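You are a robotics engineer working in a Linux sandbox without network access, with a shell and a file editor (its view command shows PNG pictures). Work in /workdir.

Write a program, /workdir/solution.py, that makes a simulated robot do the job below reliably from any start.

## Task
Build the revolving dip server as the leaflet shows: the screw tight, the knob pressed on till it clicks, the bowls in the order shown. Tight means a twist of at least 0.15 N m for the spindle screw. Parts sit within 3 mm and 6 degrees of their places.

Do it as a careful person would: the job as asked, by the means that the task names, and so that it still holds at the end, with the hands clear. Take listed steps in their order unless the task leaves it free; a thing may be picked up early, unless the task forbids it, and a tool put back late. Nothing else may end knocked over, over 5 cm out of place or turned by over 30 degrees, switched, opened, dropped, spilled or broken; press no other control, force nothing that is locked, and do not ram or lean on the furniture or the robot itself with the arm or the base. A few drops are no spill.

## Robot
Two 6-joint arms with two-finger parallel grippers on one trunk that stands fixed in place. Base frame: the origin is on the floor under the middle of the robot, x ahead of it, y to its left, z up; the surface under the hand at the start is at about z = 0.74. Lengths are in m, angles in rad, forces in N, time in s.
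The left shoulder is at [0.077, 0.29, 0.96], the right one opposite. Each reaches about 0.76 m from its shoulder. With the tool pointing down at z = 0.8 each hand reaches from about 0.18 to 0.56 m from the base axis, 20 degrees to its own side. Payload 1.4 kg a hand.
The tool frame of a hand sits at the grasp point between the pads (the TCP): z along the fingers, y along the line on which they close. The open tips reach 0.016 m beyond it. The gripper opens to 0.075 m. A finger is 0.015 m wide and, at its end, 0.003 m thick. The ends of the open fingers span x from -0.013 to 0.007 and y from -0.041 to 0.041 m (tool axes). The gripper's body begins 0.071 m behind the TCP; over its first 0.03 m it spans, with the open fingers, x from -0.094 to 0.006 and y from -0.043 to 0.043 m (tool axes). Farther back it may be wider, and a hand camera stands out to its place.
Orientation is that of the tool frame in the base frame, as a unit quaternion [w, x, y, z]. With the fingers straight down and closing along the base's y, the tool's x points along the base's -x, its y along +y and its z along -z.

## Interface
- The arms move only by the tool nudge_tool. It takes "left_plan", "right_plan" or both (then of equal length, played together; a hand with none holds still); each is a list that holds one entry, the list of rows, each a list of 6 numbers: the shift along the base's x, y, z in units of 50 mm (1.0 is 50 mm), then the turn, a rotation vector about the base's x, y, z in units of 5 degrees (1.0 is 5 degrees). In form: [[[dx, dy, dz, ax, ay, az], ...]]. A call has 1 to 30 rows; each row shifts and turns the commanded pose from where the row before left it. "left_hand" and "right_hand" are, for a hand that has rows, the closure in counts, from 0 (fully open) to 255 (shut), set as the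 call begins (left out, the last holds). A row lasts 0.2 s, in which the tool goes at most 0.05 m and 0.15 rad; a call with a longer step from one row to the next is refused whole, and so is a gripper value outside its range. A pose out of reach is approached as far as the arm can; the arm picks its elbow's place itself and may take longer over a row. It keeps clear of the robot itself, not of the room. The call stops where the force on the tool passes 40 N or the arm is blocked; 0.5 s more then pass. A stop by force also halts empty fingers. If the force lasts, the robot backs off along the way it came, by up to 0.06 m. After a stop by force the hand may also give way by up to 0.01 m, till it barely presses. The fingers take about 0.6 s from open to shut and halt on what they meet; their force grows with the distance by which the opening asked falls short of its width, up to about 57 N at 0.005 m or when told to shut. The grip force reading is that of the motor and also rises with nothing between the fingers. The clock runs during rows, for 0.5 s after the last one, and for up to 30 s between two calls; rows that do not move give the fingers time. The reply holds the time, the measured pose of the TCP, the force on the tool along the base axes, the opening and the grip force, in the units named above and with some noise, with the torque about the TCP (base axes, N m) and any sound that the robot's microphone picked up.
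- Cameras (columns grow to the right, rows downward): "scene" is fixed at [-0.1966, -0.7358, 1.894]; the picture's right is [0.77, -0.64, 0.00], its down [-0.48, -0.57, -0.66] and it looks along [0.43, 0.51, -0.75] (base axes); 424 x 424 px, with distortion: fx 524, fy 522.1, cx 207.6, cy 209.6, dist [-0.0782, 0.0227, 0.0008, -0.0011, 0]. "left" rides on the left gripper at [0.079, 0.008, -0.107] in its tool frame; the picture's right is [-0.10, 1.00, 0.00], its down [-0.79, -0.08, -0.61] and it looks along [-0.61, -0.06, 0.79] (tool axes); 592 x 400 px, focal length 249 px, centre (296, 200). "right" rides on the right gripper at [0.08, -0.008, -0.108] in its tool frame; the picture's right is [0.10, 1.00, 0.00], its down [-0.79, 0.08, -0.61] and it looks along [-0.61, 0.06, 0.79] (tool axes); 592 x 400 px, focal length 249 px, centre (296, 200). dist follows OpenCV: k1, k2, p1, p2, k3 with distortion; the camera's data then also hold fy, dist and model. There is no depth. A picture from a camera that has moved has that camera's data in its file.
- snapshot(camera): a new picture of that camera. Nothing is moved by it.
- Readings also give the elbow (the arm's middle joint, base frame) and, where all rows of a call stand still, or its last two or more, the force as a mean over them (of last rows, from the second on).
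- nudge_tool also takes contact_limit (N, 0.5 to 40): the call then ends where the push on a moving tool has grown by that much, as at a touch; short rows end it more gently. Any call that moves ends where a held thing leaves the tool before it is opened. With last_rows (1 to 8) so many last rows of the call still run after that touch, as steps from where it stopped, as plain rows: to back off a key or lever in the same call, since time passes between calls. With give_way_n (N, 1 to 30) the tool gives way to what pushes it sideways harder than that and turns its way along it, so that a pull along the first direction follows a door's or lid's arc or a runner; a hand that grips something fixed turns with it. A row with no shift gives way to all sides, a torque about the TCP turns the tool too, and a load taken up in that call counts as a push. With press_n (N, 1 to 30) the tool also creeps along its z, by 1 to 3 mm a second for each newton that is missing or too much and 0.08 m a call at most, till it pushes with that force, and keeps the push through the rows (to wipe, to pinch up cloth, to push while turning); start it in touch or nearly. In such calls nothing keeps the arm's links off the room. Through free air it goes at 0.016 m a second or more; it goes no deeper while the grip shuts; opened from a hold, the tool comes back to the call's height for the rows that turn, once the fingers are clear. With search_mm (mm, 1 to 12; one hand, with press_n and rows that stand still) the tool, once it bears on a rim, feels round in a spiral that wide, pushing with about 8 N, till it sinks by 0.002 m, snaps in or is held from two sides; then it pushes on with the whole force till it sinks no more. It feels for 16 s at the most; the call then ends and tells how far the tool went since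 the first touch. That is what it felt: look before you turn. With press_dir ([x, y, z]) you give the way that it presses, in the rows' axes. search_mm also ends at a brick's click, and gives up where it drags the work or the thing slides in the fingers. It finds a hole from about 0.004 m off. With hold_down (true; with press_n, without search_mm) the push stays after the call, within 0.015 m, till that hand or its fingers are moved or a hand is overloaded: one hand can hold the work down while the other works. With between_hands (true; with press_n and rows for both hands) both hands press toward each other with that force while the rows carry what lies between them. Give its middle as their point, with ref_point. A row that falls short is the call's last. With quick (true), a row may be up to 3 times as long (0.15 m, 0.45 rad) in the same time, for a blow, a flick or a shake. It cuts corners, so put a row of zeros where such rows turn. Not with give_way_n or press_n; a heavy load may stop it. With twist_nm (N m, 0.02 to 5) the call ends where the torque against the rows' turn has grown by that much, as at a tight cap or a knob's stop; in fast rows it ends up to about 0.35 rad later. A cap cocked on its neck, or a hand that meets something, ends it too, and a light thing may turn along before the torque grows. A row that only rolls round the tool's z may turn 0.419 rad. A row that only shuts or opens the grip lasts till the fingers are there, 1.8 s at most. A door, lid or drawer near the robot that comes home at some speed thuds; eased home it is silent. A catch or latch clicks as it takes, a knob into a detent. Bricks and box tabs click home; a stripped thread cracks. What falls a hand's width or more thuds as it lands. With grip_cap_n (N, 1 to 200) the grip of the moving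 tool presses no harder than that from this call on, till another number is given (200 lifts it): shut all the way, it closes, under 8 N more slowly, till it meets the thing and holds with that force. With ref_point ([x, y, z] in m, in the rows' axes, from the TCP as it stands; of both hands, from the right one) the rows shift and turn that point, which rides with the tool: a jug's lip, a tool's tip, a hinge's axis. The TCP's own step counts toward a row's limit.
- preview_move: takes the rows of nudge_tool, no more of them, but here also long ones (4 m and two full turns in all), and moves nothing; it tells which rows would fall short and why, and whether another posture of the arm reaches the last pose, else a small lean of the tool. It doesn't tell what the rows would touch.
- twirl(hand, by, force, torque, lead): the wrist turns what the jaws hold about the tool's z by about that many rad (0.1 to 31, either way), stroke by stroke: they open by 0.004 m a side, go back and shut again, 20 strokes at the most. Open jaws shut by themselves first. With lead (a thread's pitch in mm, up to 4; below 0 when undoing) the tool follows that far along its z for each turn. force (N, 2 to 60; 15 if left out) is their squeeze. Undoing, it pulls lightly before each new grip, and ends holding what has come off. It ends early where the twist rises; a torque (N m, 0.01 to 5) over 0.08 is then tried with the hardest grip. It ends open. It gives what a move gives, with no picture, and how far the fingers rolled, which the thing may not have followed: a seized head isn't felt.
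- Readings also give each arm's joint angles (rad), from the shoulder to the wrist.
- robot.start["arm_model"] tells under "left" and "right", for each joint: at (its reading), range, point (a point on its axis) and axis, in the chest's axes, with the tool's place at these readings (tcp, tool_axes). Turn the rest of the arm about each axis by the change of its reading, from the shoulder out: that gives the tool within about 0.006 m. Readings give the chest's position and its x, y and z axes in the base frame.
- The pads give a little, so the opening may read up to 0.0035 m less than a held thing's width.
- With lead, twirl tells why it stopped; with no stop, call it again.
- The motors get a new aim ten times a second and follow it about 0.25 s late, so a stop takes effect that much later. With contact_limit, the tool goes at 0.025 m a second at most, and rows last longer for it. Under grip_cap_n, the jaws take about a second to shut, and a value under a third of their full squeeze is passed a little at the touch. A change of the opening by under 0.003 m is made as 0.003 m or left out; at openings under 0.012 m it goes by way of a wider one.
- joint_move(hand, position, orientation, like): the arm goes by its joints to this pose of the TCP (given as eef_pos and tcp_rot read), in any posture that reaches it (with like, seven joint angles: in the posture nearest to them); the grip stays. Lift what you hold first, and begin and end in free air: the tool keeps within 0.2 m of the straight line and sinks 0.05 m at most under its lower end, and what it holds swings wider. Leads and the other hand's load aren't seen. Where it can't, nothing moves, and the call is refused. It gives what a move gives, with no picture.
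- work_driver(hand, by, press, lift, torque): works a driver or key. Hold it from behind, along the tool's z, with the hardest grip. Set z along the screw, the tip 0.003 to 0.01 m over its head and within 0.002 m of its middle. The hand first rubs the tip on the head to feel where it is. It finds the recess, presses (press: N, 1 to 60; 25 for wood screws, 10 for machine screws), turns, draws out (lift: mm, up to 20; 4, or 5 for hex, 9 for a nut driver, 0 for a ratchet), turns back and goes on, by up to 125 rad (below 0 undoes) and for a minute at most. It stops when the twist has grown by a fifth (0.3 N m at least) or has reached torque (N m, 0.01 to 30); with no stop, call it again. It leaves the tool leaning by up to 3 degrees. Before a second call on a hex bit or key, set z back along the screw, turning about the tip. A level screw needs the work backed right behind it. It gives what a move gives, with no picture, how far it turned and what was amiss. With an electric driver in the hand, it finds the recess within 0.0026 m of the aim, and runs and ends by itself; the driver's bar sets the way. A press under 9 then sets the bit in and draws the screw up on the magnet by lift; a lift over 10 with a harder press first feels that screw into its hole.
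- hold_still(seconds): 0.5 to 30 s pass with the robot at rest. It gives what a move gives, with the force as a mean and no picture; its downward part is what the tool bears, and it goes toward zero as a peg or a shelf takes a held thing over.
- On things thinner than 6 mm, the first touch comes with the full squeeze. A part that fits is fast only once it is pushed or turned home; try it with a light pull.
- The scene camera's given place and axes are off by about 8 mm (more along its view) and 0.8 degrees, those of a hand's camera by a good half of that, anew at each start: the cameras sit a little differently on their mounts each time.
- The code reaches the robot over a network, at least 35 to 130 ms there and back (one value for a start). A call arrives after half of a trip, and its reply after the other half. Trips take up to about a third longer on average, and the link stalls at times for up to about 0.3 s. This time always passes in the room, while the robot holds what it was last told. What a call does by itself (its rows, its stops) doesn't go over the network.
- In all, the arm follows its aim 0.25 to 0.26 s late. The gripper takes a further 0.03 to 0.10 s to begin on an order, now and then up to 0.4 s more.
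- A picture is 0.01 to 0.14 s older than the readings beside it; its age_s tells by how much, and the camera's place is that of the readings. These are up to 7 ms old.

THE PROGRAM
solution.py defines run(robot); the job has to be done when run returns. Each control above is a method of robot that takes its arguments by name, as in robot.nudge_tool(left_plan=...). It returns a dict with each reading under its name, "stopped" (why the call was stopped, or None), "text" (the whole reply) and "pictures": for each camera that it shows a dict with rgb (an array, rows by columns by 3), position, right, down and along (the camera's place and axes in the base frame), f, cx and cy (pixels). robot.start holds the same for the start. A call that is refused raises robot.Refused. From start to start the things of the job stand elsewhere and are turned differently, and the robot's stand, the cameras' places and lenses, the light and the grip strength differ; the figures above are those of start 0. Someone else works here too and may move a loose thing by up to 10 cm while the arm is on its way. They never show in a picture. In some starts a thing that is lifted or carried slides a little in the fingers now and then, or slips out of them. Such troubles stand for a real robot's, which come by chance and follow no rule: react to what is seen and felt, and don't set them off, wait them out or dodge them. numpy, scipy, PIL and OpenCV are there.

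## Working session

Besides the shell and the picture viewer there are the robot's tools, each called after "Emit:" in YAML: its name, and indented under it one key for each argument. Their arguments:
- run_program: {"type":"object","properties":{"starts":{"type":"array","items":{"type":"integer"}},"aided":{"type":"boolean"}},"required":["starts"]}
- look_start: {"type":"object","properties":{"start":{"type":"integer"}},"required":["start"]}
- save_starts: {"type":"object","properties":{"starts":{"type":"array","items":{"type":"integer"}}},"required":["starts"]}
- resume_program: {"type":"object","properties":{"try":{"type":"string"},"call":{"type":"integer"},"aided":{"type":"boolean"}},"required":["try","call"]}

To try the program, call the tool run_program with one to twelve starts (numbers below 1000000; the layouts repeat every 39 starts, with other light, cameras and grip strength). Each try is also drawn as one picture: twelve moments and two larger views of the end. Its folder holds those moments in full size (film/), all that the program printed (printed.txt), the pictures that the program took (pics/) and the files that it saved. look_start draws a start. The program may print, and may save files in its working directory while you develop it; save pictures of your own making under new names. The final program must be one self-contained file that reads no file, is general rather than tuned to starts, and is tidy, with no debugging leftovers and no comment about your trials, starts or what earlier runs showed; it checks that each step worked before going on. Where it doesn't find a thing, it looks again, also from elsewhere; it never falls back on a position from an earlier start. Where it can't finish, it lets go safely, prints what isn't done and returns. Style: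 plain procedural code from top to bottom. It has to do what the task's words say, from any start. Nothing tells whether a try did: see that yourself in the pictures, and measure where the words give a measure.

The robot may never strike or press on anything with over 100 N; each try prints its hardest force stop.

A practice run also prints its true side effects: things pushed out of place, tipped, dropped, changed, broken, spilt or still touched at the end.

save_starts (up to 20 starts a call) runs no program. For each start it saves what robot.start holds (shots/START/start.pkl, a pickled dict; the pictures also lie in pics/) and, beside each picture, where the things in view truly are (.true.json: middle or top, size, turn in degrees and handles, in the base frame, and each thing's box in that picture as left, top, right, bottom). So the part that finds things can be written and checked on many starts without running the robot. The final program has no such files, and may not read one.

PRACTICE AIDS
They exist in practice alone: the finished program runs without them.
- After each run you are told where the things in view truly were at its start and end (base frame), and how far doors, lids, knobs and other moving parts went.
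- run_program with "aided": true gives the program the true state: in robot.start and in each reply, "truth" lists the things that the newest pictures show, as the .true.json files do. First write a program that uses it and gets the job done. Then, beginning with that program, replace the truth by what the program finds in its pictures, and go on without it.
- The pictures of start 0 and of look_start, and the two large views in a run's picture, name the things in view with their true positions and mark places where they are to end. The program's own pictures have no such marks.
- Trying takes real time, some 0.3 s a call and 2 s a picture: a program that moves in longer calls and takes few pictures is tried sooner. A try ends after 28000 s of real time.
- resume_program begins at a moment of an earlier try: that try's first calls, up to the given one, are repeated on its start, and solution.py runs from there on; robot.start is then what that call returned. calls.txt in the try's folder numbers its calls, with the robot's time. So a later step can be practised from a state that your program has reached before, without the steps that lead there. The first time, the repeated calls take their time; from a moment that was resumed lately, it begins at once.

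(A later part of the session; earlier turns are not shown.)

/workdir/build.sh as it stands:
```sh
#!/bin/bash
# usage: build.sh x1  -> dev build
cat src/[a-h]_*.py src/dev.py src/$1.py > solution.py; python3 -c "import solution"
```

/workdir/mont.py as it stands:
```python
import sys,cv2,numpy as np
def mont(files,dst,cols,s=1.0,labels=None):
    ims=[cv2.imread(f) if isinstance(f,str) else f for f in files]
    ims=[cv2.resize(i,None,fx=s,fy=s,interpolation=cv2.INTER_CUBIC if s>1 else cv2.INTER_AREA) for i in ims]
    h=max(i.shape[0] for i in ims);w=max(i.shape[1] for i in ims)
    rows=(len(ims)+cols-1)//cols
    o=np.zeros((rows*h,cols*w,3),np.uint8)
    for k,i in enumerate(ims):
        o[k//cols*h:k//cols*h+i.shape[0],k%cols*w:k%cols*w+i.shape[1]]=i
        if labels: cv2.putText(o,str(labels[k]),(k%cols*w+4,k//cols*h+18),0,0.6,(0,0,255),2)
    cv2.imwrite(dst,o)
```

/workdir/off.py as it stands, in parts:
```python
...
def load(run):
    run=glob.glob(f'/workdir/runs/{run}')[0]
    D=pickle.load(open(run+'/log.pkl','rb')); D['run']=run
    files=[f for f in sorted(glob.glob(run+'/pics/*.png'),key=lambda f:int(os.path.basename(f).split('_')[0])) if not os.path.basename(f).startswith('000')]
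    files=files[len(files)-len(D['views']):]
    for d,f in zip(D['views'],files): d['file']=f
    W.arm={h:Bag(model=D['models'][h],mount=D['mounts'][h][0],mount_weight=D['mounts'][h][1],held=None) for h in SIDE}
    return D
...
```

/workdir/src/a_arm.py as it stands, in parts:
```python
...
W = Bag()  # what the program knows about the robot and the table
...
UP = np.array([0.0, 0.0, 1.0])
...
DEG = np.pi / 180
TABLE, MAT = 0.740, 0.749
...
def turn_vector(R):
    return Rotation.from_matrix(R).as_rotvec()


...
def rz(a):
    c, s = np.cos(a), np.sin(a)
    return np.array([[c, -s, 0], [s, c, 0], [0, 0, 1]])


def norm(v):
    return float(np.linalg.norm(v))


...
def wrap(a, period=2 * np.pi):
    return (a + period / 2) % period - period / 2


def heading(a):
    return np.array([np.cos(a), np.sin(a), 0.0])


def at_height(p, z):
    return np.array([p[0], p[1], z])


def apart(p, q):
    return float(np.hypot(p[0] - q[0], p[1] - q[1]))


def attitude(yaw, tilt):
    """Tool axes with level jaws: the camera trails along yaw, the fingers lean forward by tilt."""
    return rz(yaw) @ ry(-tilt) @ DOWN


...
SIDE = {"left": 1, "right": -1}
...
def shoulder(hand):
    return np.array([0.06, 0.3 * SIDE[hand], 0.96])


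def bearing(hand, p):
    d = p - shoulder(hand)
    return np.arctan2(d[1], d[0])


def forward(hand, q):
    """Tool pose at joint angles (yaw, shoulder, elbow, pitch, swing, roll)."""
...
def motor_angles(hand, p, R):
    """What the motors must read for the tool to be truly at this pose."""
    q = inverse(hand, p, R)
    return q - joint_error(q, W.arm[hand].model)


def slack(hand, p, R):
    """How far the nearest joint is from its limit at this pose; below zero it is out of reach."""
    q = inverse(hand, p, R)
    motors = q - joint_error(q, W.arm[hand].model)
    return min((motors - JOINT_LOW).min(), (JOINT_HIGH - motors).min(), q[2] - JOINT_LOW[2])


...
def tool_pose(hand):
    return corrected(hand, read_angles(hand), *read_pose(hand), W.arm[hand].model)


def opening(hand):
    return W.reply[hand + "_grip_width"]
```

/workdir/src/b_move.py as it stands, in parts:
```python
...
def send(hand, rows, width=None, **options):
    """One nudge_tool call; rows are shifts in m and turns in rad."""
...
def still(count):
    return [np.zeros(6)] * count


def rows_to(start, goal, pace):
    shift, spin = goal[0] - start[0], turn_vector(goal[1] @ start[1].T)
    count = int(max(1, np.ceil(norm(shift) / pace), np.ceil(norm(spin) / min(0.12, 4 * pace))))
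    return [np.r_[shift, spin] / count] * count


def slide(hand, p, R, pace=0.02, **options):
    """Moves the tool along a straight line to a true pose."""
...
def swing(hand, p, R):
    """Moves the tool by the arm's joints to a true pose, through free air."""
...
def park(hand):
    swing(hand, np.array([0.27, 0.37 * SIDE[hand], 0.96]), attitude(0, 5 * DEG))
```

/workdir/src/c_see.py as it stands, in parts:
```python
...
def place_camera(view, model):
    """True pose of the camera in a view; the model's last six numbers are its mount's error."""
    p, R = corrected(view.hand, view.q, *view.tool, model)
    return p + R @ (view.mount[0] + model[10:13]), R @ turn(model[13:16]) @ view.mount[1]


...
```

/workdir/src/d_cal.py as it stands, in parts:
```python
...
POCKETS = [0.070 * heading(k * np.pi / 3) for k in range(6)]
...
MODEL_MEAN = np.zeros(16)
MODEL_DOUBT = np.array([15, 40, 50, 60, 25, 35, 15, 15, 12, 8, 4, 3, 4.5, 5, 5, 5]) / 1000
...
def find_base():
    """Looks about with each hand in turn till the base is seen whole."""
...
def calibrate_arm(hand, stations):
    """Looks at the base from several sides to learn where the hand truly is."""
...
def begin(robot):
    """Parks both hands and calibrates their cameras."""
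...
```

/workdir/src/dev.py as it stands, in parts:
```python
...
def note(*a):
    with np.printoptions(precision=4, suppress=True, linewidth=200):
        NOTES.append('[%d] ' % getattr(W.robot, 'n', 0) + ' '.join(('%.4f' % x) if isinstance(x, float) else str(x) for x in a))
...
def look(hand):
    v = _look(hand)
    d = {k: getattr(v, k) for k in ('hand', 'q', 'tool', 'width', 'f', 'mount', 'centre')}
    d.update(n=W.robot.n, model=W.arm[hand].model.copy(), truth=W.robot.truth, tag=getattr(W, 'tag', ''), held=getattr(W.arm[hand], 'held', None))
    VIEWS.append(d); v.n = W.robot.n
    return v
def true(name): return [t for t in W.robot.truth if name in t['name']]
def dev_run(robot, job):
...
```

View /workdir/v/a.png

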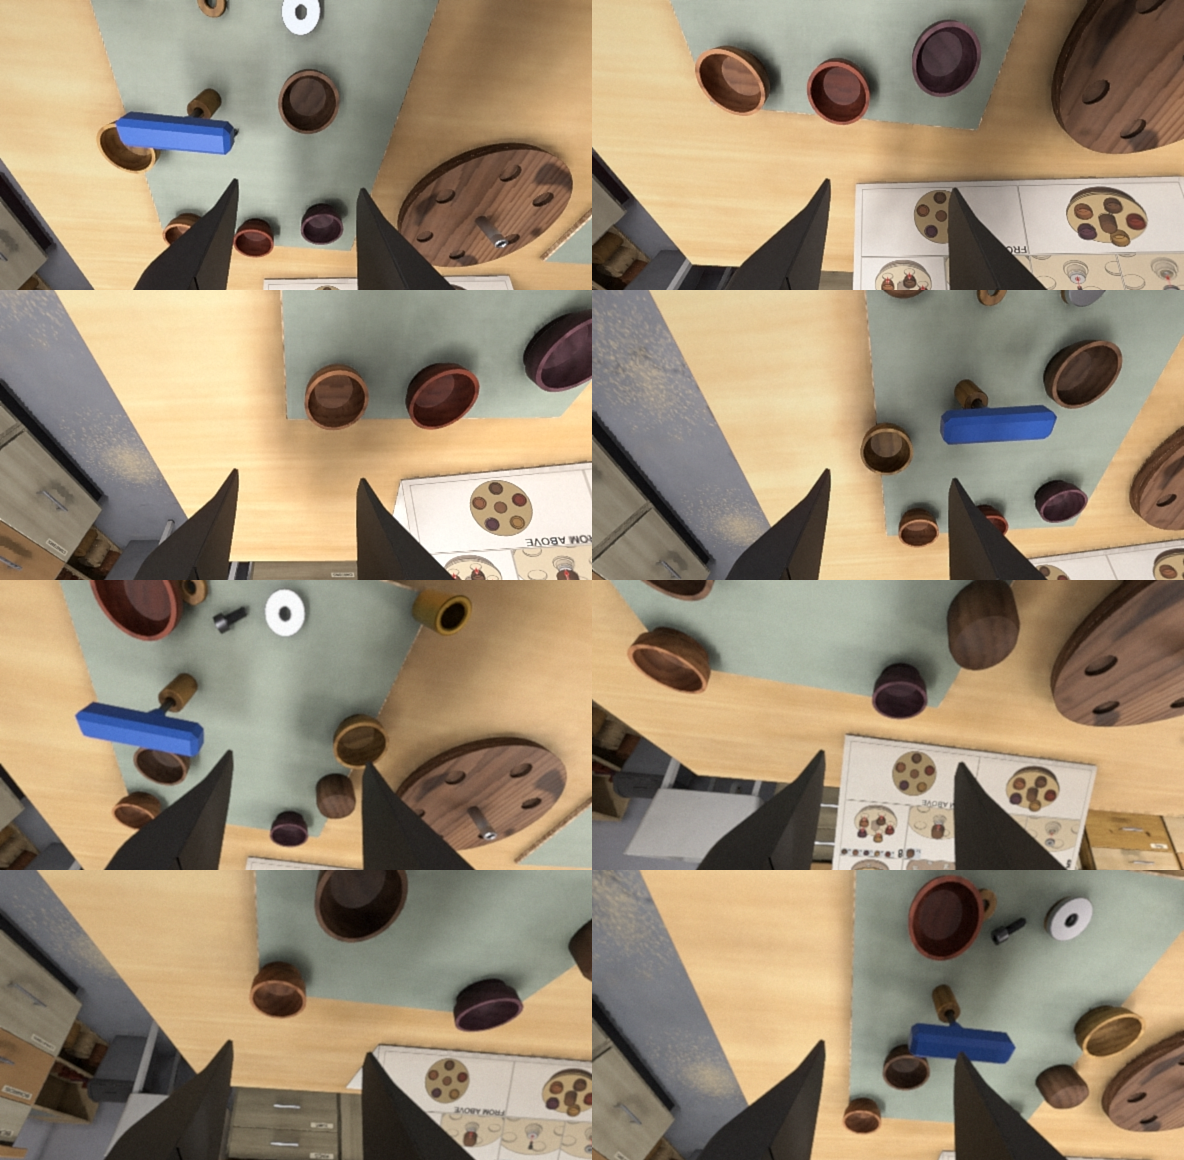

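```bash
cd /workdir && cat >> src/dev.py <<'E'
def pin_base():
    """dev only: refit models with the base pinned to its true place"""
    t = true('base')[0]
    def misfit(x):
        models = {"left": x[:16], "right": x[16:32]}; out = []
        for view, p, R, place in W.sightings:
            eye = place_camera(view, models[view.hand]); Rb = eye[1] @ R
            out += [(eye[0] + eye[1] @ p - [*t['centre'][:2], TABLE]) / 0.001, np.r_[Rb[:2, 2], wrap(np.arctan2(Rb[1, 0], Rb[0, 0]) - x[32], np.pi / 3)] / 0.004]
        for hand, model in models.items():
            arm = W.arm[hand]
            out += [(model - MODEL_MEAN)[:10] / MODEL_DOUBT[:10], arm.mount_weight @ (model[10:] - arm.mount)]
        return np.concatenate(out + [[wrap(x[32] - t['yaw'] * DEG, np.pi / 3) / .005]])
    x = least_squares(misfit, np.r_[W.arm["left"].model, W.arm["right"].model, t['yaw'] * DEG], x_scale=0.01).x
    W.arm["left"].model, W.arm["right"].model = x[:16], x[16:32]
    W.base, W.base_yaw = at_height(t['centre'], TABLE), x[32]
def save_state(name='state.pkl'):
    pickle.dump(dict(arm={h: dict(vars(W.arm[h])) for h in SIDE}, base=W.base, yaw=W.base_yaw), open(name, 'wb'))
def st(hand, label):
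    p, R = tool_pose(hand)
    note(label, hand, (p * 1e3).round(1), 'F', W.reply[hand + '_force'], 'w', opening(hand), 'gf', W.reply[hand + '_finger_force'])
E
cat > src/x2.py <<'E'
def stance(hand, p, yaw=None, up=0.05):
    b = bearing(hand, p)
    for tilt in np.arange(0, 50, 2.5) * DEG:
        for veer in ([0, 30, -30, 60, -60] if yaw is None else [wrap(yaw - b) / DEG]):
            R = attitude(b + veer * DEG, tilt)
            if min(slack(hand, p, R), slack(hand, p + up * UP, R)) > 0: return R
def settle(hand, p, R, tol=0.0007, tries=5):
    for _ in range(tries):
        q, Q = tool_pose(hand); e = p - q
        if norm(e) < tol: break
        send(hand, [np.r_[e * .8, .5 * turn_vector(R @ Q.T)]])
    return p - tool_pose(hand)[0]
def grab(hand, p, R, w, cap=25):
    swing(hand, p + .06 * UP, R) if slack(hand, p + .06 * UP, R) > 0 else swing(hand, p + .04 * UP, R)
    send(hand, still(1), w)
    W.tag = 'pre'; look(hand)
    slide(hand, p + .004 * UP, R, .012); note('settle', settle(hand, p, R, .001, 3) * 1e3)
    send(hand, still(4), 0, grip_cap_n=cap); st(hand, 'shut')
    g = tool_pose(hand)
    slide(hand, p + .05 * UP, R, .012); st(hand, 'lifted')
    W.tag = 'held'; look(hand)
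    return g
def job(robot):
    W.tag = 'begin'; begin(robot)
    first = find_base()
    for h in (first, [k for k in SIDE if k != first][0]):
        W.tag = 'cal'
        calibrate_arm(h, [(.25, 0, 0), (.22, 70, 0), (.22, -70, 0), (.24, 0, 30)])
        park(h)
    pin_base(); save_state(); note('calibrated')
    h = 'left'
    if W.base[0] > .47:
        p = at_height(W.base, .787); R = stance(h, p)
        swing(h, p + .05 * UP, R); slide(h, p, R, .012); settle(h, p, R, .001, 3); send(h, still(4), 0, grip_cap_n=40); st(h, 'spindle')
        goal = p + [.45 - p[0], 0, 0]
        slide(h, goal, R, .01); st(h, 'dragged'); send(h, still(2), .05); slide(h, goal + .05 * UP, R); look(h); note(true('base'))
        park(h); return
    glides = [t for t in robot.start['truth'] if 'glide' in t['name']]
    for k, (off, mode) in enumerate([(0, 's'), (.002, 's'), (.004, 's'), (0, 'p'), (.001, 'p'), (.002, 'p')]):
        c = np.array(glides[k]['centre']); p = at_height(c, .7725)
        pocket = W.base + rz(W.base_yaw) @ POCKETS[k]
        R = stance(h, at_height(pocket, .785))
        note('glide', k, off, mode, 'tilt', np.arcsin(R[:2, 2] @ R[:2, 2] ** 1) , R[:, 2])
        tilt = np.arccos(-R[2, 2]); R0 = attitude(bearing(h, p), tilt)
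        g = grab(h, p, R0, .04)
        rel = g[1].T @ (at_height(c, MAT) - g[0]); rel[1] = 0
        aim = at_height(pocket, .761) + [off, 0, 0] - R @ rel
        swing(h, aim + .045 * UP, R); W.tag = 'over'; look(h)
        slide(h, aim + .006 * UP, R, .012); note('settle', settle(h, aim + .004 * UP, R) * 1e3); st(h, 'hover'); W.tag = 'hover'; look(h)
        if mode == 's': send(h, still(5), press_n=10, search_mm=5, press_dir=[0, 0, -1])
        else: send(h, still(10), press_n=10, press_dir=[0, 0, -1])
        st(h, 'pressed'); note('foot-pocket', (tool_pose(h)[0] + tool_pose(h)[1] @ rel - at_height(pocket, .761)) * 1e3)
        send(h, still(2), .036); slide(h, aim + .05 * UP, R, .012); W.tag = 'after'; look(h)
        note([(np.round((np.array(t['centre']) - pocket) * 1e3), t['tilt']) for t in true('glide') if apart(t['centre'], pocket) < .03])
    park(h)
def run(robot): dev_run(robot, job)
E
./build.sh x2
```

```text
(no output)
```

Emit:
run_program:
  starts: [22,36]
  aided: true

```text
start 22: the program ran to its end; ended at 243 s after 199 calls; force stops 0; side effects: none; picture: runs/009_start22/film.png
truly, at the start (base frame, m): server base middle [0.436, 0.046, 0.772], turned -74.0 degrees; ball glide middle [0.372, 0.389, 0.759], turned 95.0 degrees; ball glide middle [0.336, 0.387, 0.759], turned -89.0 degrees; ball glide middle [0.337, 0.329, 0.759], turned -89.0 degrees; ball glide middle [0.347, 0.281, 0.759], turned -168.0 degrees; ball glide middle [0.336, 0.244, 0.759], turned -5.0 degrees; ball glide middle [0.395, 0.213, 0.759], turned -89.0 degrees; spindle bush middle [0.331, -0.185, 0.772], turned 38.0 degrees; server top middle [0.554, 0.383, 0.765], turned 84.0 degrees; stepped washer middle [0.307, -0.271, 0.759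], turned -82.0 degrees; walnut dip bowl middle [0.476, -0.283, 0.764], turned -82.0 degrees; cherry dip bowl middle [0.482, -0.386, 0.764], turned 54.0 degrees; purpleheart dip bowl middle [0.513, -0.153, 0.764], turned -18.0 degrees; oak dip bowl middle [0.352, -0.42, 0.764], turned -78.0 degrees; padauk dip bowl middle [0.56, -0.271, 0.764], turned -82.0 degrees; spindle screw middle [0.317, -0.34, 0.762], turned -82.0 degrees
truly, at the end (base frame, m): server base middle [0.436, 0.052, 0.772], turned -74.0 degrees; ball glide middle [0.456, -0.014, 0.767], turned 28.0 degrees; ball glide middle [0.504, 0.036, 0.764], turned -135.0 degrees; ball glide middle [0.485, 0.102, 0.764], turned -67.0 degrees; ball glide middle [0.417, 0.119, 0.764], turned 178.0 degrees; ball glide middle [0.368, 0.069, 0.764], turned -42.0 degrees; ball glide middle [0.389, 0.005, 0.768], turned -119.0 degrees; spindle bush middle [0.331, -0.185, 0.772], turned 38.0 degrees; server top middle [0.554, 0.383, 0.765], turned 84.0 degrees; stepped washer middle [0.307, -0.271, 0.759], turned -82.0 degrees; walnut dip bowl middle [0.476, -0.283, 0.764], turned -82.0 degrees; cherry dip bowl middle [0.482, -0.386, 0.764], turned 54.0 degrees; purpleheart dip bowl middle [0.513, -0.153, 0.764], turned -18.0 degrees; oak dip bowl middle [0.352, -0.42, 0.764], turned -78.0 degrees; padauk dip bowl middle [0.56, -0.271, 0.764], turned -82.0 degrees; spindle screw middle [0.317, -0.34, 0.762], turned -82.0 degrees

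start 36: the program ran to its end; ended at 53 s after 49 calls; force stops 0; side effects: none; picture: runs/009_start36/film.png
truly, at the start (base frame, m): server base middle [0.63, 0.06, 0.772], turned -10.0 degrees; ball glide middle [0.457, 0.472, 0.759], turned 167.0 degrees; ball glide middle [0.441, 0.404, 0.759], turned -84.0 degrees; ball glide middle [0.448, 0.347, 0.759], turned -84.0 degrees; ball glide middle [0.57, 0.296, 0.759], turned 7.0 degrees; spindle bush middle [0.437, -0.107, 0.772], turned 95.0 degrees; server top middle [0.631, 0.471, 0.765], turned -81.0 degrees; stepped washer middle [0.459, -0.213, 0.759], turned -93.0 degrees; walnut dip bowl middle [0.616, -0.324, 0.764], turned -140.0 degrees; cherry dip bowl middle [0.711, -0.374, 0.764], turned 7.0 degrees; purpleheart dip bowl middle [0.711, -0.171, 0.764], turned -93.0 degrees; oak dip bowl middle [0.552, -0.124, 0.764], turned -56.0 degrees; padauk dip bowl middle [0.464, -0.314, 0.764], turned 171.0 degrees; spindle screw middle [0.47, -0.254, 0.754], turned 177.0 degrees; dome knob middle [0.636, -0.125, 0.77], turned 68.0 degrees; blue tee hex key middle [0.532, -0.297, 0.797], turned -93.0 degrees
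truly, at the end (base frame, m): server base middle [0.464, 0.063, 0.772], turned 15.0 degrees; ball glide middle [0.457, 0.472, 0.759], turned 167.0 degrees; ball glide middle [0.441, 0.404, 0.759], turned -84.0 degrees; ball glide middle [0.448, 0.347, 0.759], turned -84.0 degrees; ball glide middle [0.441, 0.302, 0.759], turned -43.0 degrees; ball glide middle [0.47, 0.252, 0.759], turned 73.0 degrees; ball glide middle [0.57, 0.296, 0.759], turned 7.0 degrees; spindle bush middle [0.437, -0.107, 0.772], turned 95.0 degrees; server top middle [0.631, 0.471, 0.765], turned -81.0 degrees; stepped washer middle [0.459, -0.213, 0.759], turned -93.0 degrees; walnut dip bowl middle [0.616, -0.324, 0.764], turned -140.0 degrees; cherry dip bowl middle [0.711, -0.374, 0.764], turned 7.0 degrees; purpleheart dip bowl middle [0.711, -0.171, 0.764], turned -93.0 degrees; oak dip bowl middle [0.552, -0.124, 0.764], turned -56.0 degrees; padauk dip bowl middle [0.464, -0.314, 0.764], turned 171.0 degrees; spindle screw middle [0.47, -0.254, 0.754], turned 177.0 degrees
```

```bash
cd /workdir; cut -c1-330 runs/009_start22/notes.txt; cut -c1-300 runs/009_start36/notes.txt
```

```text
[39] calibrated
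[39] glide 0 0 s tilt 0.0302 [ 0.1348 -0.1095 -0.9848]
[46] settle [ 0.3348 -0.222   0.3243]
[47] shut left [371.7 389.1 772.1] F [-0.9, 0.0, 2.0] w 0.0206 gf 22.7000
[48] lifted left [366.7 387.9 816.7] F [-0.5, -0.4, -2.9] w 0.0206 gf 22.6000
[59] settle [-0.741   0.2599  1.0786]
[59] hover left [456.1 -21.4 787. ] F [1.5, -1.6, 0.1] w 0.0206 gf 22.8000
[62] nudge_tool None ['the left tool went since the first touch: [0.0001, -0.0007, 0.0007]']
[62] pressed left [452.4 -24.2 786. ] F [3.4, -0.7, 9.2] w 0.0206 gf 22.0000
[62] foot-pocket [-0.957  -3.9362  2.0676]
[66] [(array([-0., -1., 24.]), 0)]
[66] glide 1 0.0020 s tilt 0.0469 [ 0.1848 -0.1127 -0.9763]
[74] settle [2.0906 0.3237 0.6983]
[75] shut left [335.9 386.1 771. ] F [0.3, -0.1, 0.9] w 0.0206 gf 22.2000
[76] lifted left [331.3 385.  818.5] F [-0.4, -0.1, -2.0] w 0.0206 gf 23.2000
[87] settle [-0.4838  0.1    -0.7948]
[87] hover left [506.1  29.4 787.8] F [-2.1, 1.3, -0.2] w 0.0206 gf 22.3000
[90] nudge_tool None ['the left tool went since the first touch: [0.0, 0.0024, -0.004]']
[90] pressed left [503.6  28.6 779.6] F [-3.1, 4.7, 9.2] w 0.0206 gf 21.5000
[90] foot-pocket [ 1.1616 -1.1105 -3.3259]
[94] [(array([ 0.,  7., 24.]), 0)]
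[94] glide 2 0.0040 s tilt 0.0000 [ 0.  0. -1.]
[101] settle [-0.0827  0.2755 -0.4316]
[102] shut left [336.9 329.2 772.8] F [-0.9, 0.3, 1.6] w 0.0211 gf 22.7000
[103] lifted left [332.7 328.9 818.4] F [-0.3, -0.3, -0.9] w 0.0211 gf 22.4000
[114] settle [ 0.2081 -0.1453  2.1856]
[114] hover left [488.2  96.6 786.6] F [6.0, -2.6, 0.6] w 0.0210 gf 23.0000
[117] nudge_tool None ['the left tool went since the first touch: [0.0, -0.0007, 0.0]']
[117] pressed left [486.1  93.4 784.8] F [3.9, 0.9, 10.7] w 0.0209 gf 21.9000
[117] foot-pocket [ 2.0422 -3.1499 -0.0043]
[121] [(array([ 0.,  6., 24.]), 0)]
[121] glide 3 0 p tilt 0.0000 [ 0.  0. -1.]
[128] settle [-0.0168  0.1085  0.6014]
[129] shut left [346.9 280.8 771.7] F [0.4, 0.6, 0.9] w 0.0210 gf 22.5000
[130] lifted left [343.4 280.9 817.2] F [-0.2, -0.2, -1.4] w 0.0210 gf 23.1000
[138] settle [-0.126   0.302  -0.1285]
[138] hover left [416.7 112.9 787.8] F [-0.3, 0.3, 0.5] w 0.0210 gf 22.6000
[141] pressed left [416.7 112.8 784.3] F [-0.1, -1.1, 9.7] w 0.0210 gf 22.3000
[141] foot-pocket [ 0.2247 -0.4864  0.5579]
[145] [(array([ 0.,  6., 24.]), 0)]
[145] glide 4 0.0010 p tilt 0.0000 [ 0.  0. -1.]
[152] settle [ 0.2954 -0.1942 -0.2639]
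[153] shut left [334.4 244.4 771.1] F [-1.6, 0.8, 0.4] w 0.0209 gf 20.8000
[154] lifted left [331.1 245.3 817.5] F [-0.7, 0.3, -1.3] w 0.0209 gf 21.4000
[165] settle [ 0.256  -0.1354  0.5325]
[165] hover left [367.4  63.9 786.5] F [-3.3, 2.6, 0.2] w 0.0209 gf 21.0000
[168] pressed left [367.9  63.6 783.8] F [-3.7, 1.8, 8.4] w 0.0209 gf 21.1000
[168] foot-pocket [ 1.0597 -0.2024  0.6904]
[172] [(array([-0.,  6., 24.]), 0)]
[172] glide 5 0.0020 p tilt 0.0000 [ 0.  0. -1.]
[179] settle [ 0.7769 -0.4617 -0.3701]
[180] shut left [394.3 213.2 772.7] F [0.6, 0.7, 2.3] w 0.0206 gf 22.7000
[181] lifted left [390.5 214.4 815.6] F [0.0, -0.2, -1.5] w 0.0206 gf 22.7000
[191] settle [-0.0678 -0.1815  0.0973]
[191] hover left [389.1  -3.9 788.6] F [-4.1, 2.3, -1.5] w 0.0206 gf 23.3000
[194] pressed left [389.3  -4.4 785.8] F [-1.0, 0.7, 8.1] w 0.0206 gf 22.4000
[194] foot-pocket [ 2.1841 -0.3069  1.1158]
[198] [(array([ 2.,  9., 28.]), 51)]
[199] real time 243.6526
[39] calibrated
[43] spindle left [630.   60.9 782.6] F [-2.9, -0.3, -0.1] w 0.0134 gf 41.2000
[44] dragged left [456.8  64.4 783.2] F [4.8, -0.5, -1.4] w 0.0134 gf 41.3000
[48] [{'name': 'server base', 'centre': [0.464, 0.063, 0.772], 'size': [0.2, 0.2, 0.064], 'yaw': 15.0, 'tilt': 0, 'foot_top_z': [0.74, 0.804]}]
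[49] real time 40.6917
```

```bash
cd /workdir && cat > an2.py <<'E'
from off import *
ims=[];lab=[]
D=load('009_start22')
for d in D['views']:
    if d['tag'] in('hover','after'):
        im=cv2.imread(d['file']); im=im[90:260,196:396] if d['tag']=='hover' else im[50:220,196:396]
        ims.append(im); lab.append(d['tag']+str(d['n']))
mont(ims,'v/a.png',4,1.6,lab)
E
python3 an2.py
```

```text
(no output)
```

View /workdir/v/a.png

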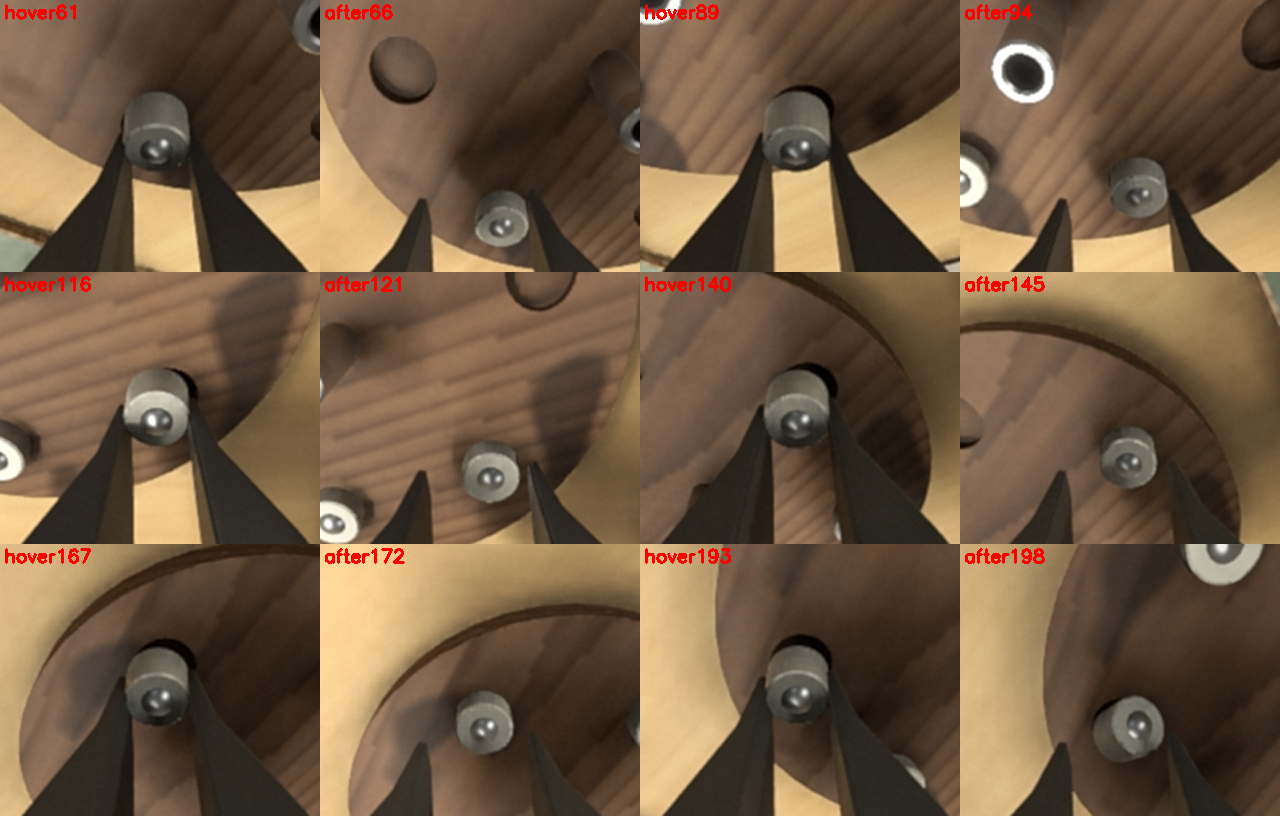

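```bash
cd /workdir && cat > an2.py <<'E'
from off import *
D=load('009_start22')
for d in D['views']:
    g=[(t['centre'],t['tilt'],t['yaw']) for t in d['truth'] if 'glide' in t['name'] and apart(t['centre'],[.456,-.018])<.02]
    b=[t['centre'] for t in d['truth'] if 'base' in t['name']]
    if g: print(d['n'],d['tag'],g,b)
print([t for t in D['views'][-1]['truth'] if 'glide' in t['name']][:2])
E
python3 an2.py; grep -n "" runs/009_start22/calls.txt | sed -n '75,90p' | cut -c1-250
```

```text
53 over [([0.452, -0.019, 0.818], 0, 39.0)] [[0.436, 0.046, 0.772]]
61 hover [([0.453, -0.017, 0.772], 1, 39.0)] [[0.436, 0.046, 0.772]]
66 after [([0.455, -0.022, 0.764], 0, 30.0)] [[0.436, 0.046, 0.772]]
70 pre [([0.456, -0.014, 0.767], 14, 29.0)] [[0.436, 0.052, 0.772]]
78 held [([0.456, -0.014, 0.767], 14, 29.0)] [[0.436, 0.052, 0.772]]
81 over [([0.456, -0.014, 0.767], 14, 29.0)] [[0.436, 0.052, 0.772]]
89 hover [([0.456, -0.014, 0.767], 14, 29.0)] [[0.436, 0.052, 0.772]]
94 after [([0.456, -0.014, 0.767], 14, 29.0)] [[0.436, 0.052, 0.772]]
98 pre [([0.456, -0.014, 0.767], 14, 29.0)] [[0.436, 0.052, 0.772]]
105 held [([0.456, -0.014, 0.767], 14, 29.0)] [[0.436, 0.052, 0.772]]
108 over [([0.456, -0.014, 0.767], 14, 29.0)] [[0.436, 0.052, 0.772]]
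116 hover [([0.456, -0.014, 0.767], 14, 29.0)] [[0.436, 0.052, 0.772]]
121 after [([0.456, -0.014, 0.767], 14, 28.0)] [[0.436, 0.052, 0.772]]
125 pre [([0.456, -0.014, 0.767], 14, 28.0)] [[0.436, 0.052, 0.772]]
132 held [([0.456, -0.014, 0.767], 14, 28.0)] [[0.436, 0.052, 0.772]]
135 over [([0.456, -0.014, 0.767], 14, 28.0)] [[0.436, 0.052, 0.772]]
140 hover [([0.456, -0.014, 0.767], 14, 28.0)] [[0.436, 0.052, 0.772]]
145 after [([0.456, -0.014, 0.767], 14, 28.0)] [[0.436, 0.052, 0.772]]
149 pre [([0.456, -0.014, 0.767], 14, 28.0)] [[0.436, 0.052, 0.772]]
156 held [([0.456, -0.014, 0.767], 14, 28.0)] [[0.436, 0.052, 0.772]]
159 over [([0.456, -0.014, 0.767], 14, 28.0)] [[0.436, 0.052, 0.772]]
167 hover [([0.456, -0.014, 0.767], 14, 28.0)] [[0.436, 0.052, 0.772]]
172 after [([0.456, -0.014, 0.767], 14, 28.0)] [[0.436, 0.052, 0.772]]
176 pre [([0.456, -0.014, 0.767], 14, 28.0)] [[0.436, 0.052, 0.772]]
183 held [([0.456, -0.014, 0.767], 14, 28.0)] [[0.436, 0.052, 0.772]]
186 over [([0.456, -0.014, 0.767], 14, 28.0)] [[0.436, 0.052, 0.772]]
193 hover [([0.456, -0.014, 0.767], 14, 28.0)] [[0.436, 0.052, 0.772]]
198 after [([0.456, -0.014, 0.767], 14, 28.0)] [[0.436, 0.052, 0.772]]
[{'name': 'ball glide', 'centre': [0.456, -0.014, 0.767], 'size': [0.022, 0.021, 0.021], 'yaw': 28.0, 'tilt': 14, 'foot_top_z': [0.753, 0.78]}, {'name': 'ball glide', 'centre': [0.504, 0.036, 0.764], 'size': [0.022, 0.021, 0.021], 'yaw': -135.0, 'tilt': 0, 'foot_top_z': [0.754, 0.775]}]
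75:75 88.0 s nudge_tool
76:76 89.6 s nudge_tool
77:77 90.4 s nudge_tool
78:78 90.5 s snapshot
79:79 92.4 s joint_move
80:80 93.2 s nudge_tool
81:81 93.3 s snapshot
82:82 94.7 s nudge_tool
83:83 95.5 s nudge_tool
84:84 96.3 s nudge_tool
85:85 97.2 s nudge_tool
86:86 98.0 s nudge_tool
87:87 98.8 s nudge_tool
88:88 99.6 s nudge_tool
89:89 99.7 s snapshot
90:90 117.7 s nudge_tool
```

```bash
cd /workdir
cat >> src/b_move.py <<'E'
def angles_of(R):
    yaw = np.arctan2(-R[0, 1], R[1, 1])
    return yaw, np.arctan2(heading(yaw) @ R[:, 2], -R[2, 2])


def follow(hand, poses, pace=0.04, **options):
    """Moves the tool through true poses."""
    last, rows = W.arm[hand].command, []
    for p, R in poses:
        goal = forward(hand, motor_angles(hand, p, R))
        rows += rows_to(last, goal, pace)
        last = goal
    for i in range(0, len(rows), 30):
        if send(hand, rows[i:i + 30], **options)["stopped"]:
            break
    return W.reply


def pulled_in(hand, p, R):
    """The place nearest to p, toward the shoulder, that the tool reaches."""
    for back in np.arange(0, 0.15, 0.004):
        q = p - back * heading(bearing(hand, p))
        if slack(hand, q, R) > -0.01:
            return q
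    return p


def arc(hand, start, goal, floor):
    """Poses on a way round the shoulder from one pose to another, no lower than floor."""
    ends = []
    for p, R in (start, goal):
        yaw, tilt = angles_of(R)
        ends.append(np.array([bearing(hand, p), apart(p, shoulder(hand)), max(p[2], floor), wrap(yaw - bearing(hand, p)), tilt]))
    change = ends[1] - ends[0]
    count = int(max(norm(change[:3] * [max(ends[0][1], ends[1][1]), 1, 1]) / 0.038, norm([change[0] + change[3], change[4]]) / 0.115)) + 1
    poses = []
    for s in np.linspace(0, 1, count + 1):
        a, r, z, veer, tilt = ends[0] + s * change
        R = attitude(a + veer, tilt)
        poses.append((pulled_in(hand, at_height(shoulder(hand) + r * heading(a), z), R), R))
    return poses


E
cat > src/x3.py <<'E'
TIP = np.array([.0005, 0, .0157])
def travel(hand, p, R, floor):
    way = arc(hand, tool_pose(hand), (p, R), floor)
    return follow(hand, way[:1] + way + way[-1:] + [(p, R)])
def stance(hand, tip, tilt0=0, up=0.03, veers=(0, 30, -30, 60, -60)):
    b = bearing(hand, tip)
    for tilt in np.arange(tilt0, 50, 2.5) * DEG:
        for veer in veers:
            R = attitude(b + veer * DEG, tilt); p = tip - R @ TIP
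            if min(slack(hand, p, R), slack(hand, p + up * UP, R)) > 0: return R
def settle(hand, p, R, tol=0.0007, tries=5):
    for _ in range(tries):
        q, Q = tool_pose(hand); e = p - q
        if norm(e) < tol: break
        send(hand, [np.r_[e * .8, .5 * turn_vector(R @ Q.T)]])
    return p - tool_pose(hand)[0]
def nearest(name, p): return min(true(name), key=lambda t: norm(np.array(t['centre']) - p))
def brief(t): return (t['name'], t['centre'], t['tilt'], t['foot_top_z'])
def move_part(h, name, c, grip, seat, rise, w, cap=25, entry=None, search=False, press=0, floor=.875, veers=(0, 30, -30, 60, -60)):
    """c: foot of the part; grip: height of the tips over the foot; seat: foot when in place; entry: z of the foot at first touch"""
    entry = seat[2] if entry is None else entry
    Ra, Rb = stance(h, c + grip * UP, veers=veers), stance(h, at_height(seat, entry) + grip * UP, up=.012)
    tilt = max(angles_of(Ra)[1], angles_of(Rb)[1]) / DEG
    Ra, Rb = stance(h, c + grip * UP, tilt, veers=veers), stance(h, at_height(seat, entry) + grip * UP, tilt, up=.012)
    note('----', name, 'tilt', tilt)
    p = c + grip * UP - Ra @ TIP
    send(h, still(1), w); travel(h, pulled_in(h, p + rise * UP, Ra), Ra, .875); W.tag = 'pre ' + name; look(h)
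    t = nearest(name, c); c = at_height(t['centre'], c[2]); p = c + grip * UP - Ra @ TIP
    slide(h, p + .003 * UP, Ra, .012); settle(h, p, Ra, .001, 3)
    send(h, still(4), 0, grip_cap_n=cap); st(h, 'shut'); g = tool_pose(h)
    rel = g[1].T @ (c - g[0]); rel[1] = 0
    slide(h, p + .025 * UP, Ra, .008); st(h, 'lifted'); W.tag = 'held ' + name; look(h)
    aim = at_height(seat, entry) - Rb @ rel
    travel(h, aim + .012 * UP, Rb, floor + grip)
    for k in range(2):
        settle(h, aim + .006 * UP, Rb); W.tag = 'hover ' + name; look(h); t = nearest(name, aim)
        foot = at_height(t['centre'], t['foot_top_z'][0]); note(brief(t)); aim = tool_pose(h)[0] + at_height(seat, entry) - foot
    settle(h, aim + .003 * UP, Rb); st(h, 'hover')
    if search: send(h, still(5), press_n=8, search_mm=4, press_dir=[0, 0, -1]); st(h, 'searched')
    else: slide(h, aim - (entry - seat[2] + .003) * UP, Rb, .004); st(h, 'lowered')
    if press: send(h, still(12), press_n=press, press_dir=[0, 0, -1]); st(h, 'pressed')
    W.tag = 'down ' + name; look(h); note(brief(nearest(name, aim)), 'aim', aim * 1e3)
    return Rb
def leave(h, name, w, R):
    p = tool_pose(h)[0]
    send(h, still(2), w); slide(h, pulled_in(h, p + .05 * UP, R), R, .012); W.tag = 'after ' + name; look(h); note(brief(nearest(name, p)), brief(true('base')[0]) if true('base') else '')
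    if true('base'): W.base = at_height(true('base')[0]['centre'], TABLE)
def job(robot):
    W.tag = 'begin'; begin(robot)
    first = find_base()
    for h in (first, [k for k in SIDE if k != first][0]):
        W.tag = 'cal'
        calibrate_arm(h, [(.25, 0, 0), (.22, 70, 0), (.22, -70, 0), (.24, 0, 30)])
        park(h)
    pin_base(); save_state(); note('calibrated')
    T = robot.start['truth']; get = lambda n: [t for t in T if n in t['name']]
    foot = lambda t: at_height(t['centre'], t['foot_top_z'][0])
    h = 'left'
    for k, t in enumerate(get('glide')):
        R = move_part(h, 'glide', foot(t), .009, at_height(W.base + rz(W.base_yaw) @ POCKETS[k], .7535), .04, .038, entry=.761); leave(h, 'glide', .034, R)
    park(h); h = 'right'
    R = move_part(h, 'bush', foot(get('bush')[0]), .028, at_height(W.base, .761), .04, .04, entry=.804); leave(h, 'bush', .04, R)
    park(h); h = 'left'
    R = move_part(h, 'top', foot(get('top')[0]), .017, at_height(W.base, .775), .04, .07, cap=50, entry=.807, search=True, floor=.84); leave(h, 'top', .07, R)
    park(h); note('top done'); save_state()
def run(robot): dev_run(robot, job)
E
./build.sh x3
```

```text
(no output)
```

Emit:
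run_program:
  starts: [22]
  aided: true

```text
start 22: the program ran to its end; ended at 345 s after 333 calls; force stops 0; side effects: none; picture: runs/010_start22/film.png
truly, at the start (base frame, m): server base middle [0.436, 0.046, 0.772], turned -74.0 degrees; ball glide middle [0.372, 0.389, 0.759], turned 95.0 degrees; ball glide middle [0.336, 0.387, 0.759], turned -89.0 degrees; ball glide middle [0.337, 0.329, 0.759], turned -89.0 degrees; ball glide middle [0.347, 0.281, 0.759], turned -168.0 degrees; ball glide middle [0.336, 0.244, 0.759], turned -5.0 degrees; ball glide middle [0.395, 0.213, 0.759], turned -89.0 degrees; spindle bush middle [0.331, -0.185, 0.772], turned 38.0 degrees; server top middle [0.554, 0.383, 0.765], turned 84.0 degrees; stepped washer middle [0.307, -0.271, 0.759], turned -82.0 degrees; walnut dip bowl middle [0.476, -0.283, 0.764], turned -82.0 degrees; cherry dip bowl middle [0.482, -0.386, 0.764], turned 54.0 degrees; purpleheart dip bowl middle [0.513, -0.153, 0.764], turned -18.0 degrees; oak dip bowl middle [0.352, -0.42, 0.764], turned -78.0 degrees; padauk dip bowl middle [0.56, -0.271, 0.764], turned -82.0 degrees; spindle screw middle [0.317, -0.34, 0.762], turned -82.0 degrees
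truly, at the end (base frame, m): server base middle [0.332, -0.012, 0.772], turned -71.0 degrees; ball glide middle [0.355, -0.078, 0.764], turned 102.0 degrees; ball glide middle [0.401, -0.025, 0.764], turned -132.0 degrees; ball glide middle [0.378, 0.041, 0.764], turned -117.0 degrees; ball glide middle [0.282, -0.064, 0.768], turned 161.0 degrees; spindle bush middle [0.332, -0.012, 0.784], turned 71.0 degrees; server top middle [0.436, 0.047, 0.789], turned -21.0 degrees; stepped washer middle [0.307, -0.271, 0.759], turned -82.0 degrees; walnut dip bowl middle [0.476, -0.283, 0.764], turned -82.0 degrees; cherry dip bowl middle [0.482, -0.386, 0.764], turned 54.0 degrees; purpleheart dip bowl middle [0.513, -0.153, 0.764], turned -18.0 degrees; oak dip bowl middle [0.352, -0.42, 0.764], turned -78.0 degrees; padauk dip bowl middle [0.56, -0.271, 0.764], turned -82.0 degrees; spindle screw middle [0.317, -0.34, 0.762], turned -82.0 degrees; dome knob middle [0.432, -0.182, 0.77], turned 138.0 degrees; blue tee hex key middle [0.395, -0.34, 0.797], turned -82.0 degrees
```

```bash
cd /workdir; cut -c1-250 runs/010_start22/notes.txt | grep -v -e lifted -e shut | sed -n '1,14p;36,200p'
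```

```text
[39] calibrated
[39] ---- glide tilt 5.0000
[58] ('ball glide', [0.45, -0.021, 0.775], 1, [0.764, 0.785])
[62] ('ball glide', [0.455, -0.021, 0.777], 1, [0.767, 0.788])
[64] hover left [460.6 -21.1 790.2] F [-2.9, 1.9, -0.5] w 0.0206 gf 21.4000
[65] lowered left [460.  -22.8 780.8] F [1.0, -2.3, 1.2] w 0.0206 gf 21.0000
[67] ('ball glide', [0.456, -0.022, 0.765], 1, [0.754, 0.775]) aim [460.502  -21.3551 787.3349]
[71] ('ball glide', [0.456, -0.022, 0.764], 0, [0.754, 0.775]) ('server base', [0.436, 0.046, 0.772], 0, [0.74, 0.804])
[71] ---- glide tilt 10.0000
[91] ('ball glide', [0.498, 0.034, 0.772], 0, [0.761, 0.782])
[98] ('ball glide', [0.502, 0.032, 0.772], 1, [0.761, 0.783])
[103] hover left [506.8  24.5 785.7] F [2.5, -2.5, -0.9] w 0.0206 gf 21.6000
[104] lowered left [506.3  23.9 780.7] F [2.5, -1.7, 2.0] w 0.0206 gf 21.5000
[106] ('ball glide', [0.504, 0.029, 0.766], 0, [0.755, 0.776]) aim [507.0202  24.958  787.1723]
[224] ('ball glide', [0.368, 0.063, 0.764], 0, [0.754, 0.775]) ('server base', [0.436, 0.046, 0.772], 0, [0.74, 0.804])
[224] ---- glide tilt 0.0000
[244] ('ball glide', [0.386, -0.002, 0.775], 0, [0.764, 0.785])
[251] ('ball glide', [0.388, -0.002, 0.775], 1, [0.765, 0.786])
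[253] hover left [388.7  -7.8 789.9] F [0.8, 0.1, -0.1] w 0.0205 gf 21.9000
[254] lowered left [391.  -10.5 786. ] F [4.2, -3.6, 4.3] w 0.0205 gf 20.8000
[256] ('ball glide', [0.391, -0.006, 0.771], 1, [0.761, 0.782]) aim [388.46    -8.103  786.4136]
[260] ('ball glide', [0.384, -0.003, 0.768], 52, [0.751, 0.785]) ('server base', [0.436, 0.046, 0.772], 0, [0.74, 0.804])
[261] ---- bush tilt 12.5000
[278] ('spindle bush', [0.435, 0.041, 0.83], 0, [0.807, 0.853])
[283] ('spindle bush', [0.434, 0.045, 0.833], 0, [0.809, 0.856])
[286] hover right [436.6  50.2 853.7] F [-2.2, -2.8, -0.6] w 0.0215 gf 22.2000
[287] lowered right [436.6  48.3 808.8] F [-0.1, 1.0, 0.8] w 0.0215 gf 22.4000
[289] ('spindle bush', [0.437, 0.046, 0.786], 1, [0.763, 0.81]) aim [436.3893  49.5903 850.5252]
[293] ('spindle bush', [0.437, 0.045, 0.784], 0, [0.761, 0.807]) ('server base', [0.436, 0.046, 0.772], 0, [0.74, 0.804])
[294] ---- top tilt 2.5000
[313] ('server top', [0.438, 0.05, 0.83], 11, [0.789, 0.872])
[320] ('server top', [0.432, 0.044, 0.848], 10, [0.807, 0.889])
[325] hover left [436.9  45.3 869.8] F [0.2, -0.4, -3.6] w 0.0473 gf 44.6000
[326] nudge_tool None ['the left tool went since the first touch: [0.0008, 0.0016, -0.0113]']
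[326] searched left [439.8  43.7 812. ] F [-2.0, 1.0, -0.4] w 0.0472 gf 44.3000
[328] ('server top', [0.438, 0.044, 0.794], 20, [0.734, 0.854]) aim [437.68    44.8689 867.6386]
[332] ('server top', [0.436, 0.047, 0.789], 18, [0.725, 0.854]) ('server base', [0.332, -0.012, 0.772], 0, [0.74, 0.804])
[333] top done
[333] real time 337.6516
```

```bash
cd /workdir; cut -c1-200 runs/010_start22/notes.txt | sed -n '/---- top/,$p' ; grep -e "^\[.*('ball glide'.*server base" runs/010_start22/notes.txt | cut -c1-90; cat > an2.py <<'E'
from off import *
ims=[];lab=[]
D=load('010_start22')
for d in D['views']:
    if 'top' in d['tag']:
        im=cv2.imread(d['file'])[:300]
        ims.append(im); lab.append(d['tag']+str(d['n'])); print(d['n'],d['tag'],[(t['centre'],t['tilt'],t['size']) for t in d['truth'] if 'top' in t['name'] or 'base' in t['name']])
mont(ims,'v/a.png',2,1.0,lab)
E
python3 an2.py
```

```text
[294] ---- top tilt 2.5000
[302] shut left [554.6 382.6 781.5] F [-4.2, -0.7, 1.1] w 0.0473 gf 44.5000
[303] lifted left [548.2 383.  792.5] F [-7.6, -1.7, -3.6] w 0.0473 gf 44.9000
[313] ('server top', [0.438, 0.05, 0.83], 11, [0.789, 0.872])
[320] ('server top', [0.432, 0.044, 0.848], 10, [0.807, 0.889])
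[325] hover left [436.9  45.3 869.8] F [0.2, -0.4, -3.6] w 0.0473 gf 44.6000
[326] nudge_tool None ['the left tool went since the first touch: [0.0008, 0.0016, -0.0113]']
[326] searched left [439.8  43.7 812. ] F [-2.0, 1.0, -0.4] w 0.0472 gf 44.3000
[328] ('server top', [0.438, 0.044, 0.794], 20, [0.734, 0.854]) aim [437.68    44.8689 867.6386]
[332] ('server top', [0.436, 0.047, 0.789], 18, [0.725, 0.854]) ('server base', [0.332, -0.012, 0.772], 0, [0.74, 0.804])
[333] top done
[333] real time 337.6516
[71] ('ball glide', [0.456, -0.022, 0.764], 0, [0.754, 0.775]) ('server base', [0.436, 0.0
[110] ('ball glide', [0.504, 0.029, 0.764], 0, [0.754, 0.775]) ('server base', [0.436, 0.0
[148] ('ball glide', [0.485, 0.096, 0.764], 0, [0.754, 0.775]) ('server base', [0.436, 0.0
[186] ('ball glide', [0.417, 0.113, 0.764], 0, [0.754, 0.775]) ('server base', [0.436, 0.0
[224] ('ball glide', [0.368, 0.063, 0.764], 0, [0.754, 0.775]) ('server base', [0.436, 0.0
[260] ('ball glide', [0.384, -0.003, 0.768], 52, [0.751, 0.785]) ('server base', [0.436, 0
298 pre top [([0.436, 0.046, 0.772], 0, [0.2, 0.2, 0.064]), ([0.554, 0.383, 0.765], 0, [0.23, 0.23, 0.032])]
305 held top [([0.436, 0.046, 0.772], 0, [0.2, 0.2, 0.064]), ([0.547, 0.383, 0.776], 2, [0.23, 0.23, 0.032])]
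313 hover top [([0.332, -0.012, 0.772], 0, [0.2, 0.2, 0.064]), ([0.438, 0.05, 0.83], 11, [0.23, 0.23, 0.032])]
320 hover top [([0.332, -0.012, 0.772], 0, [0.2, 0.2, 0.064]), ([0.432, 0.044, 0.848], 10, [0.23, 0.23, 0.032])]
328 down top [([0.332, -0.012, 0.772], 0, [0.2, 0.2, 0.064]), ([0.438, 0.044, 0.794], 20, [0.23, 0.23, 0.032])]
332 after top [([0.332, -0.012, 0.772], 0, [0.2, 0.2, 0.064]), ([0.436, 0.047, 0.789], 18, [0.23, 0.23, 0.032])]
```

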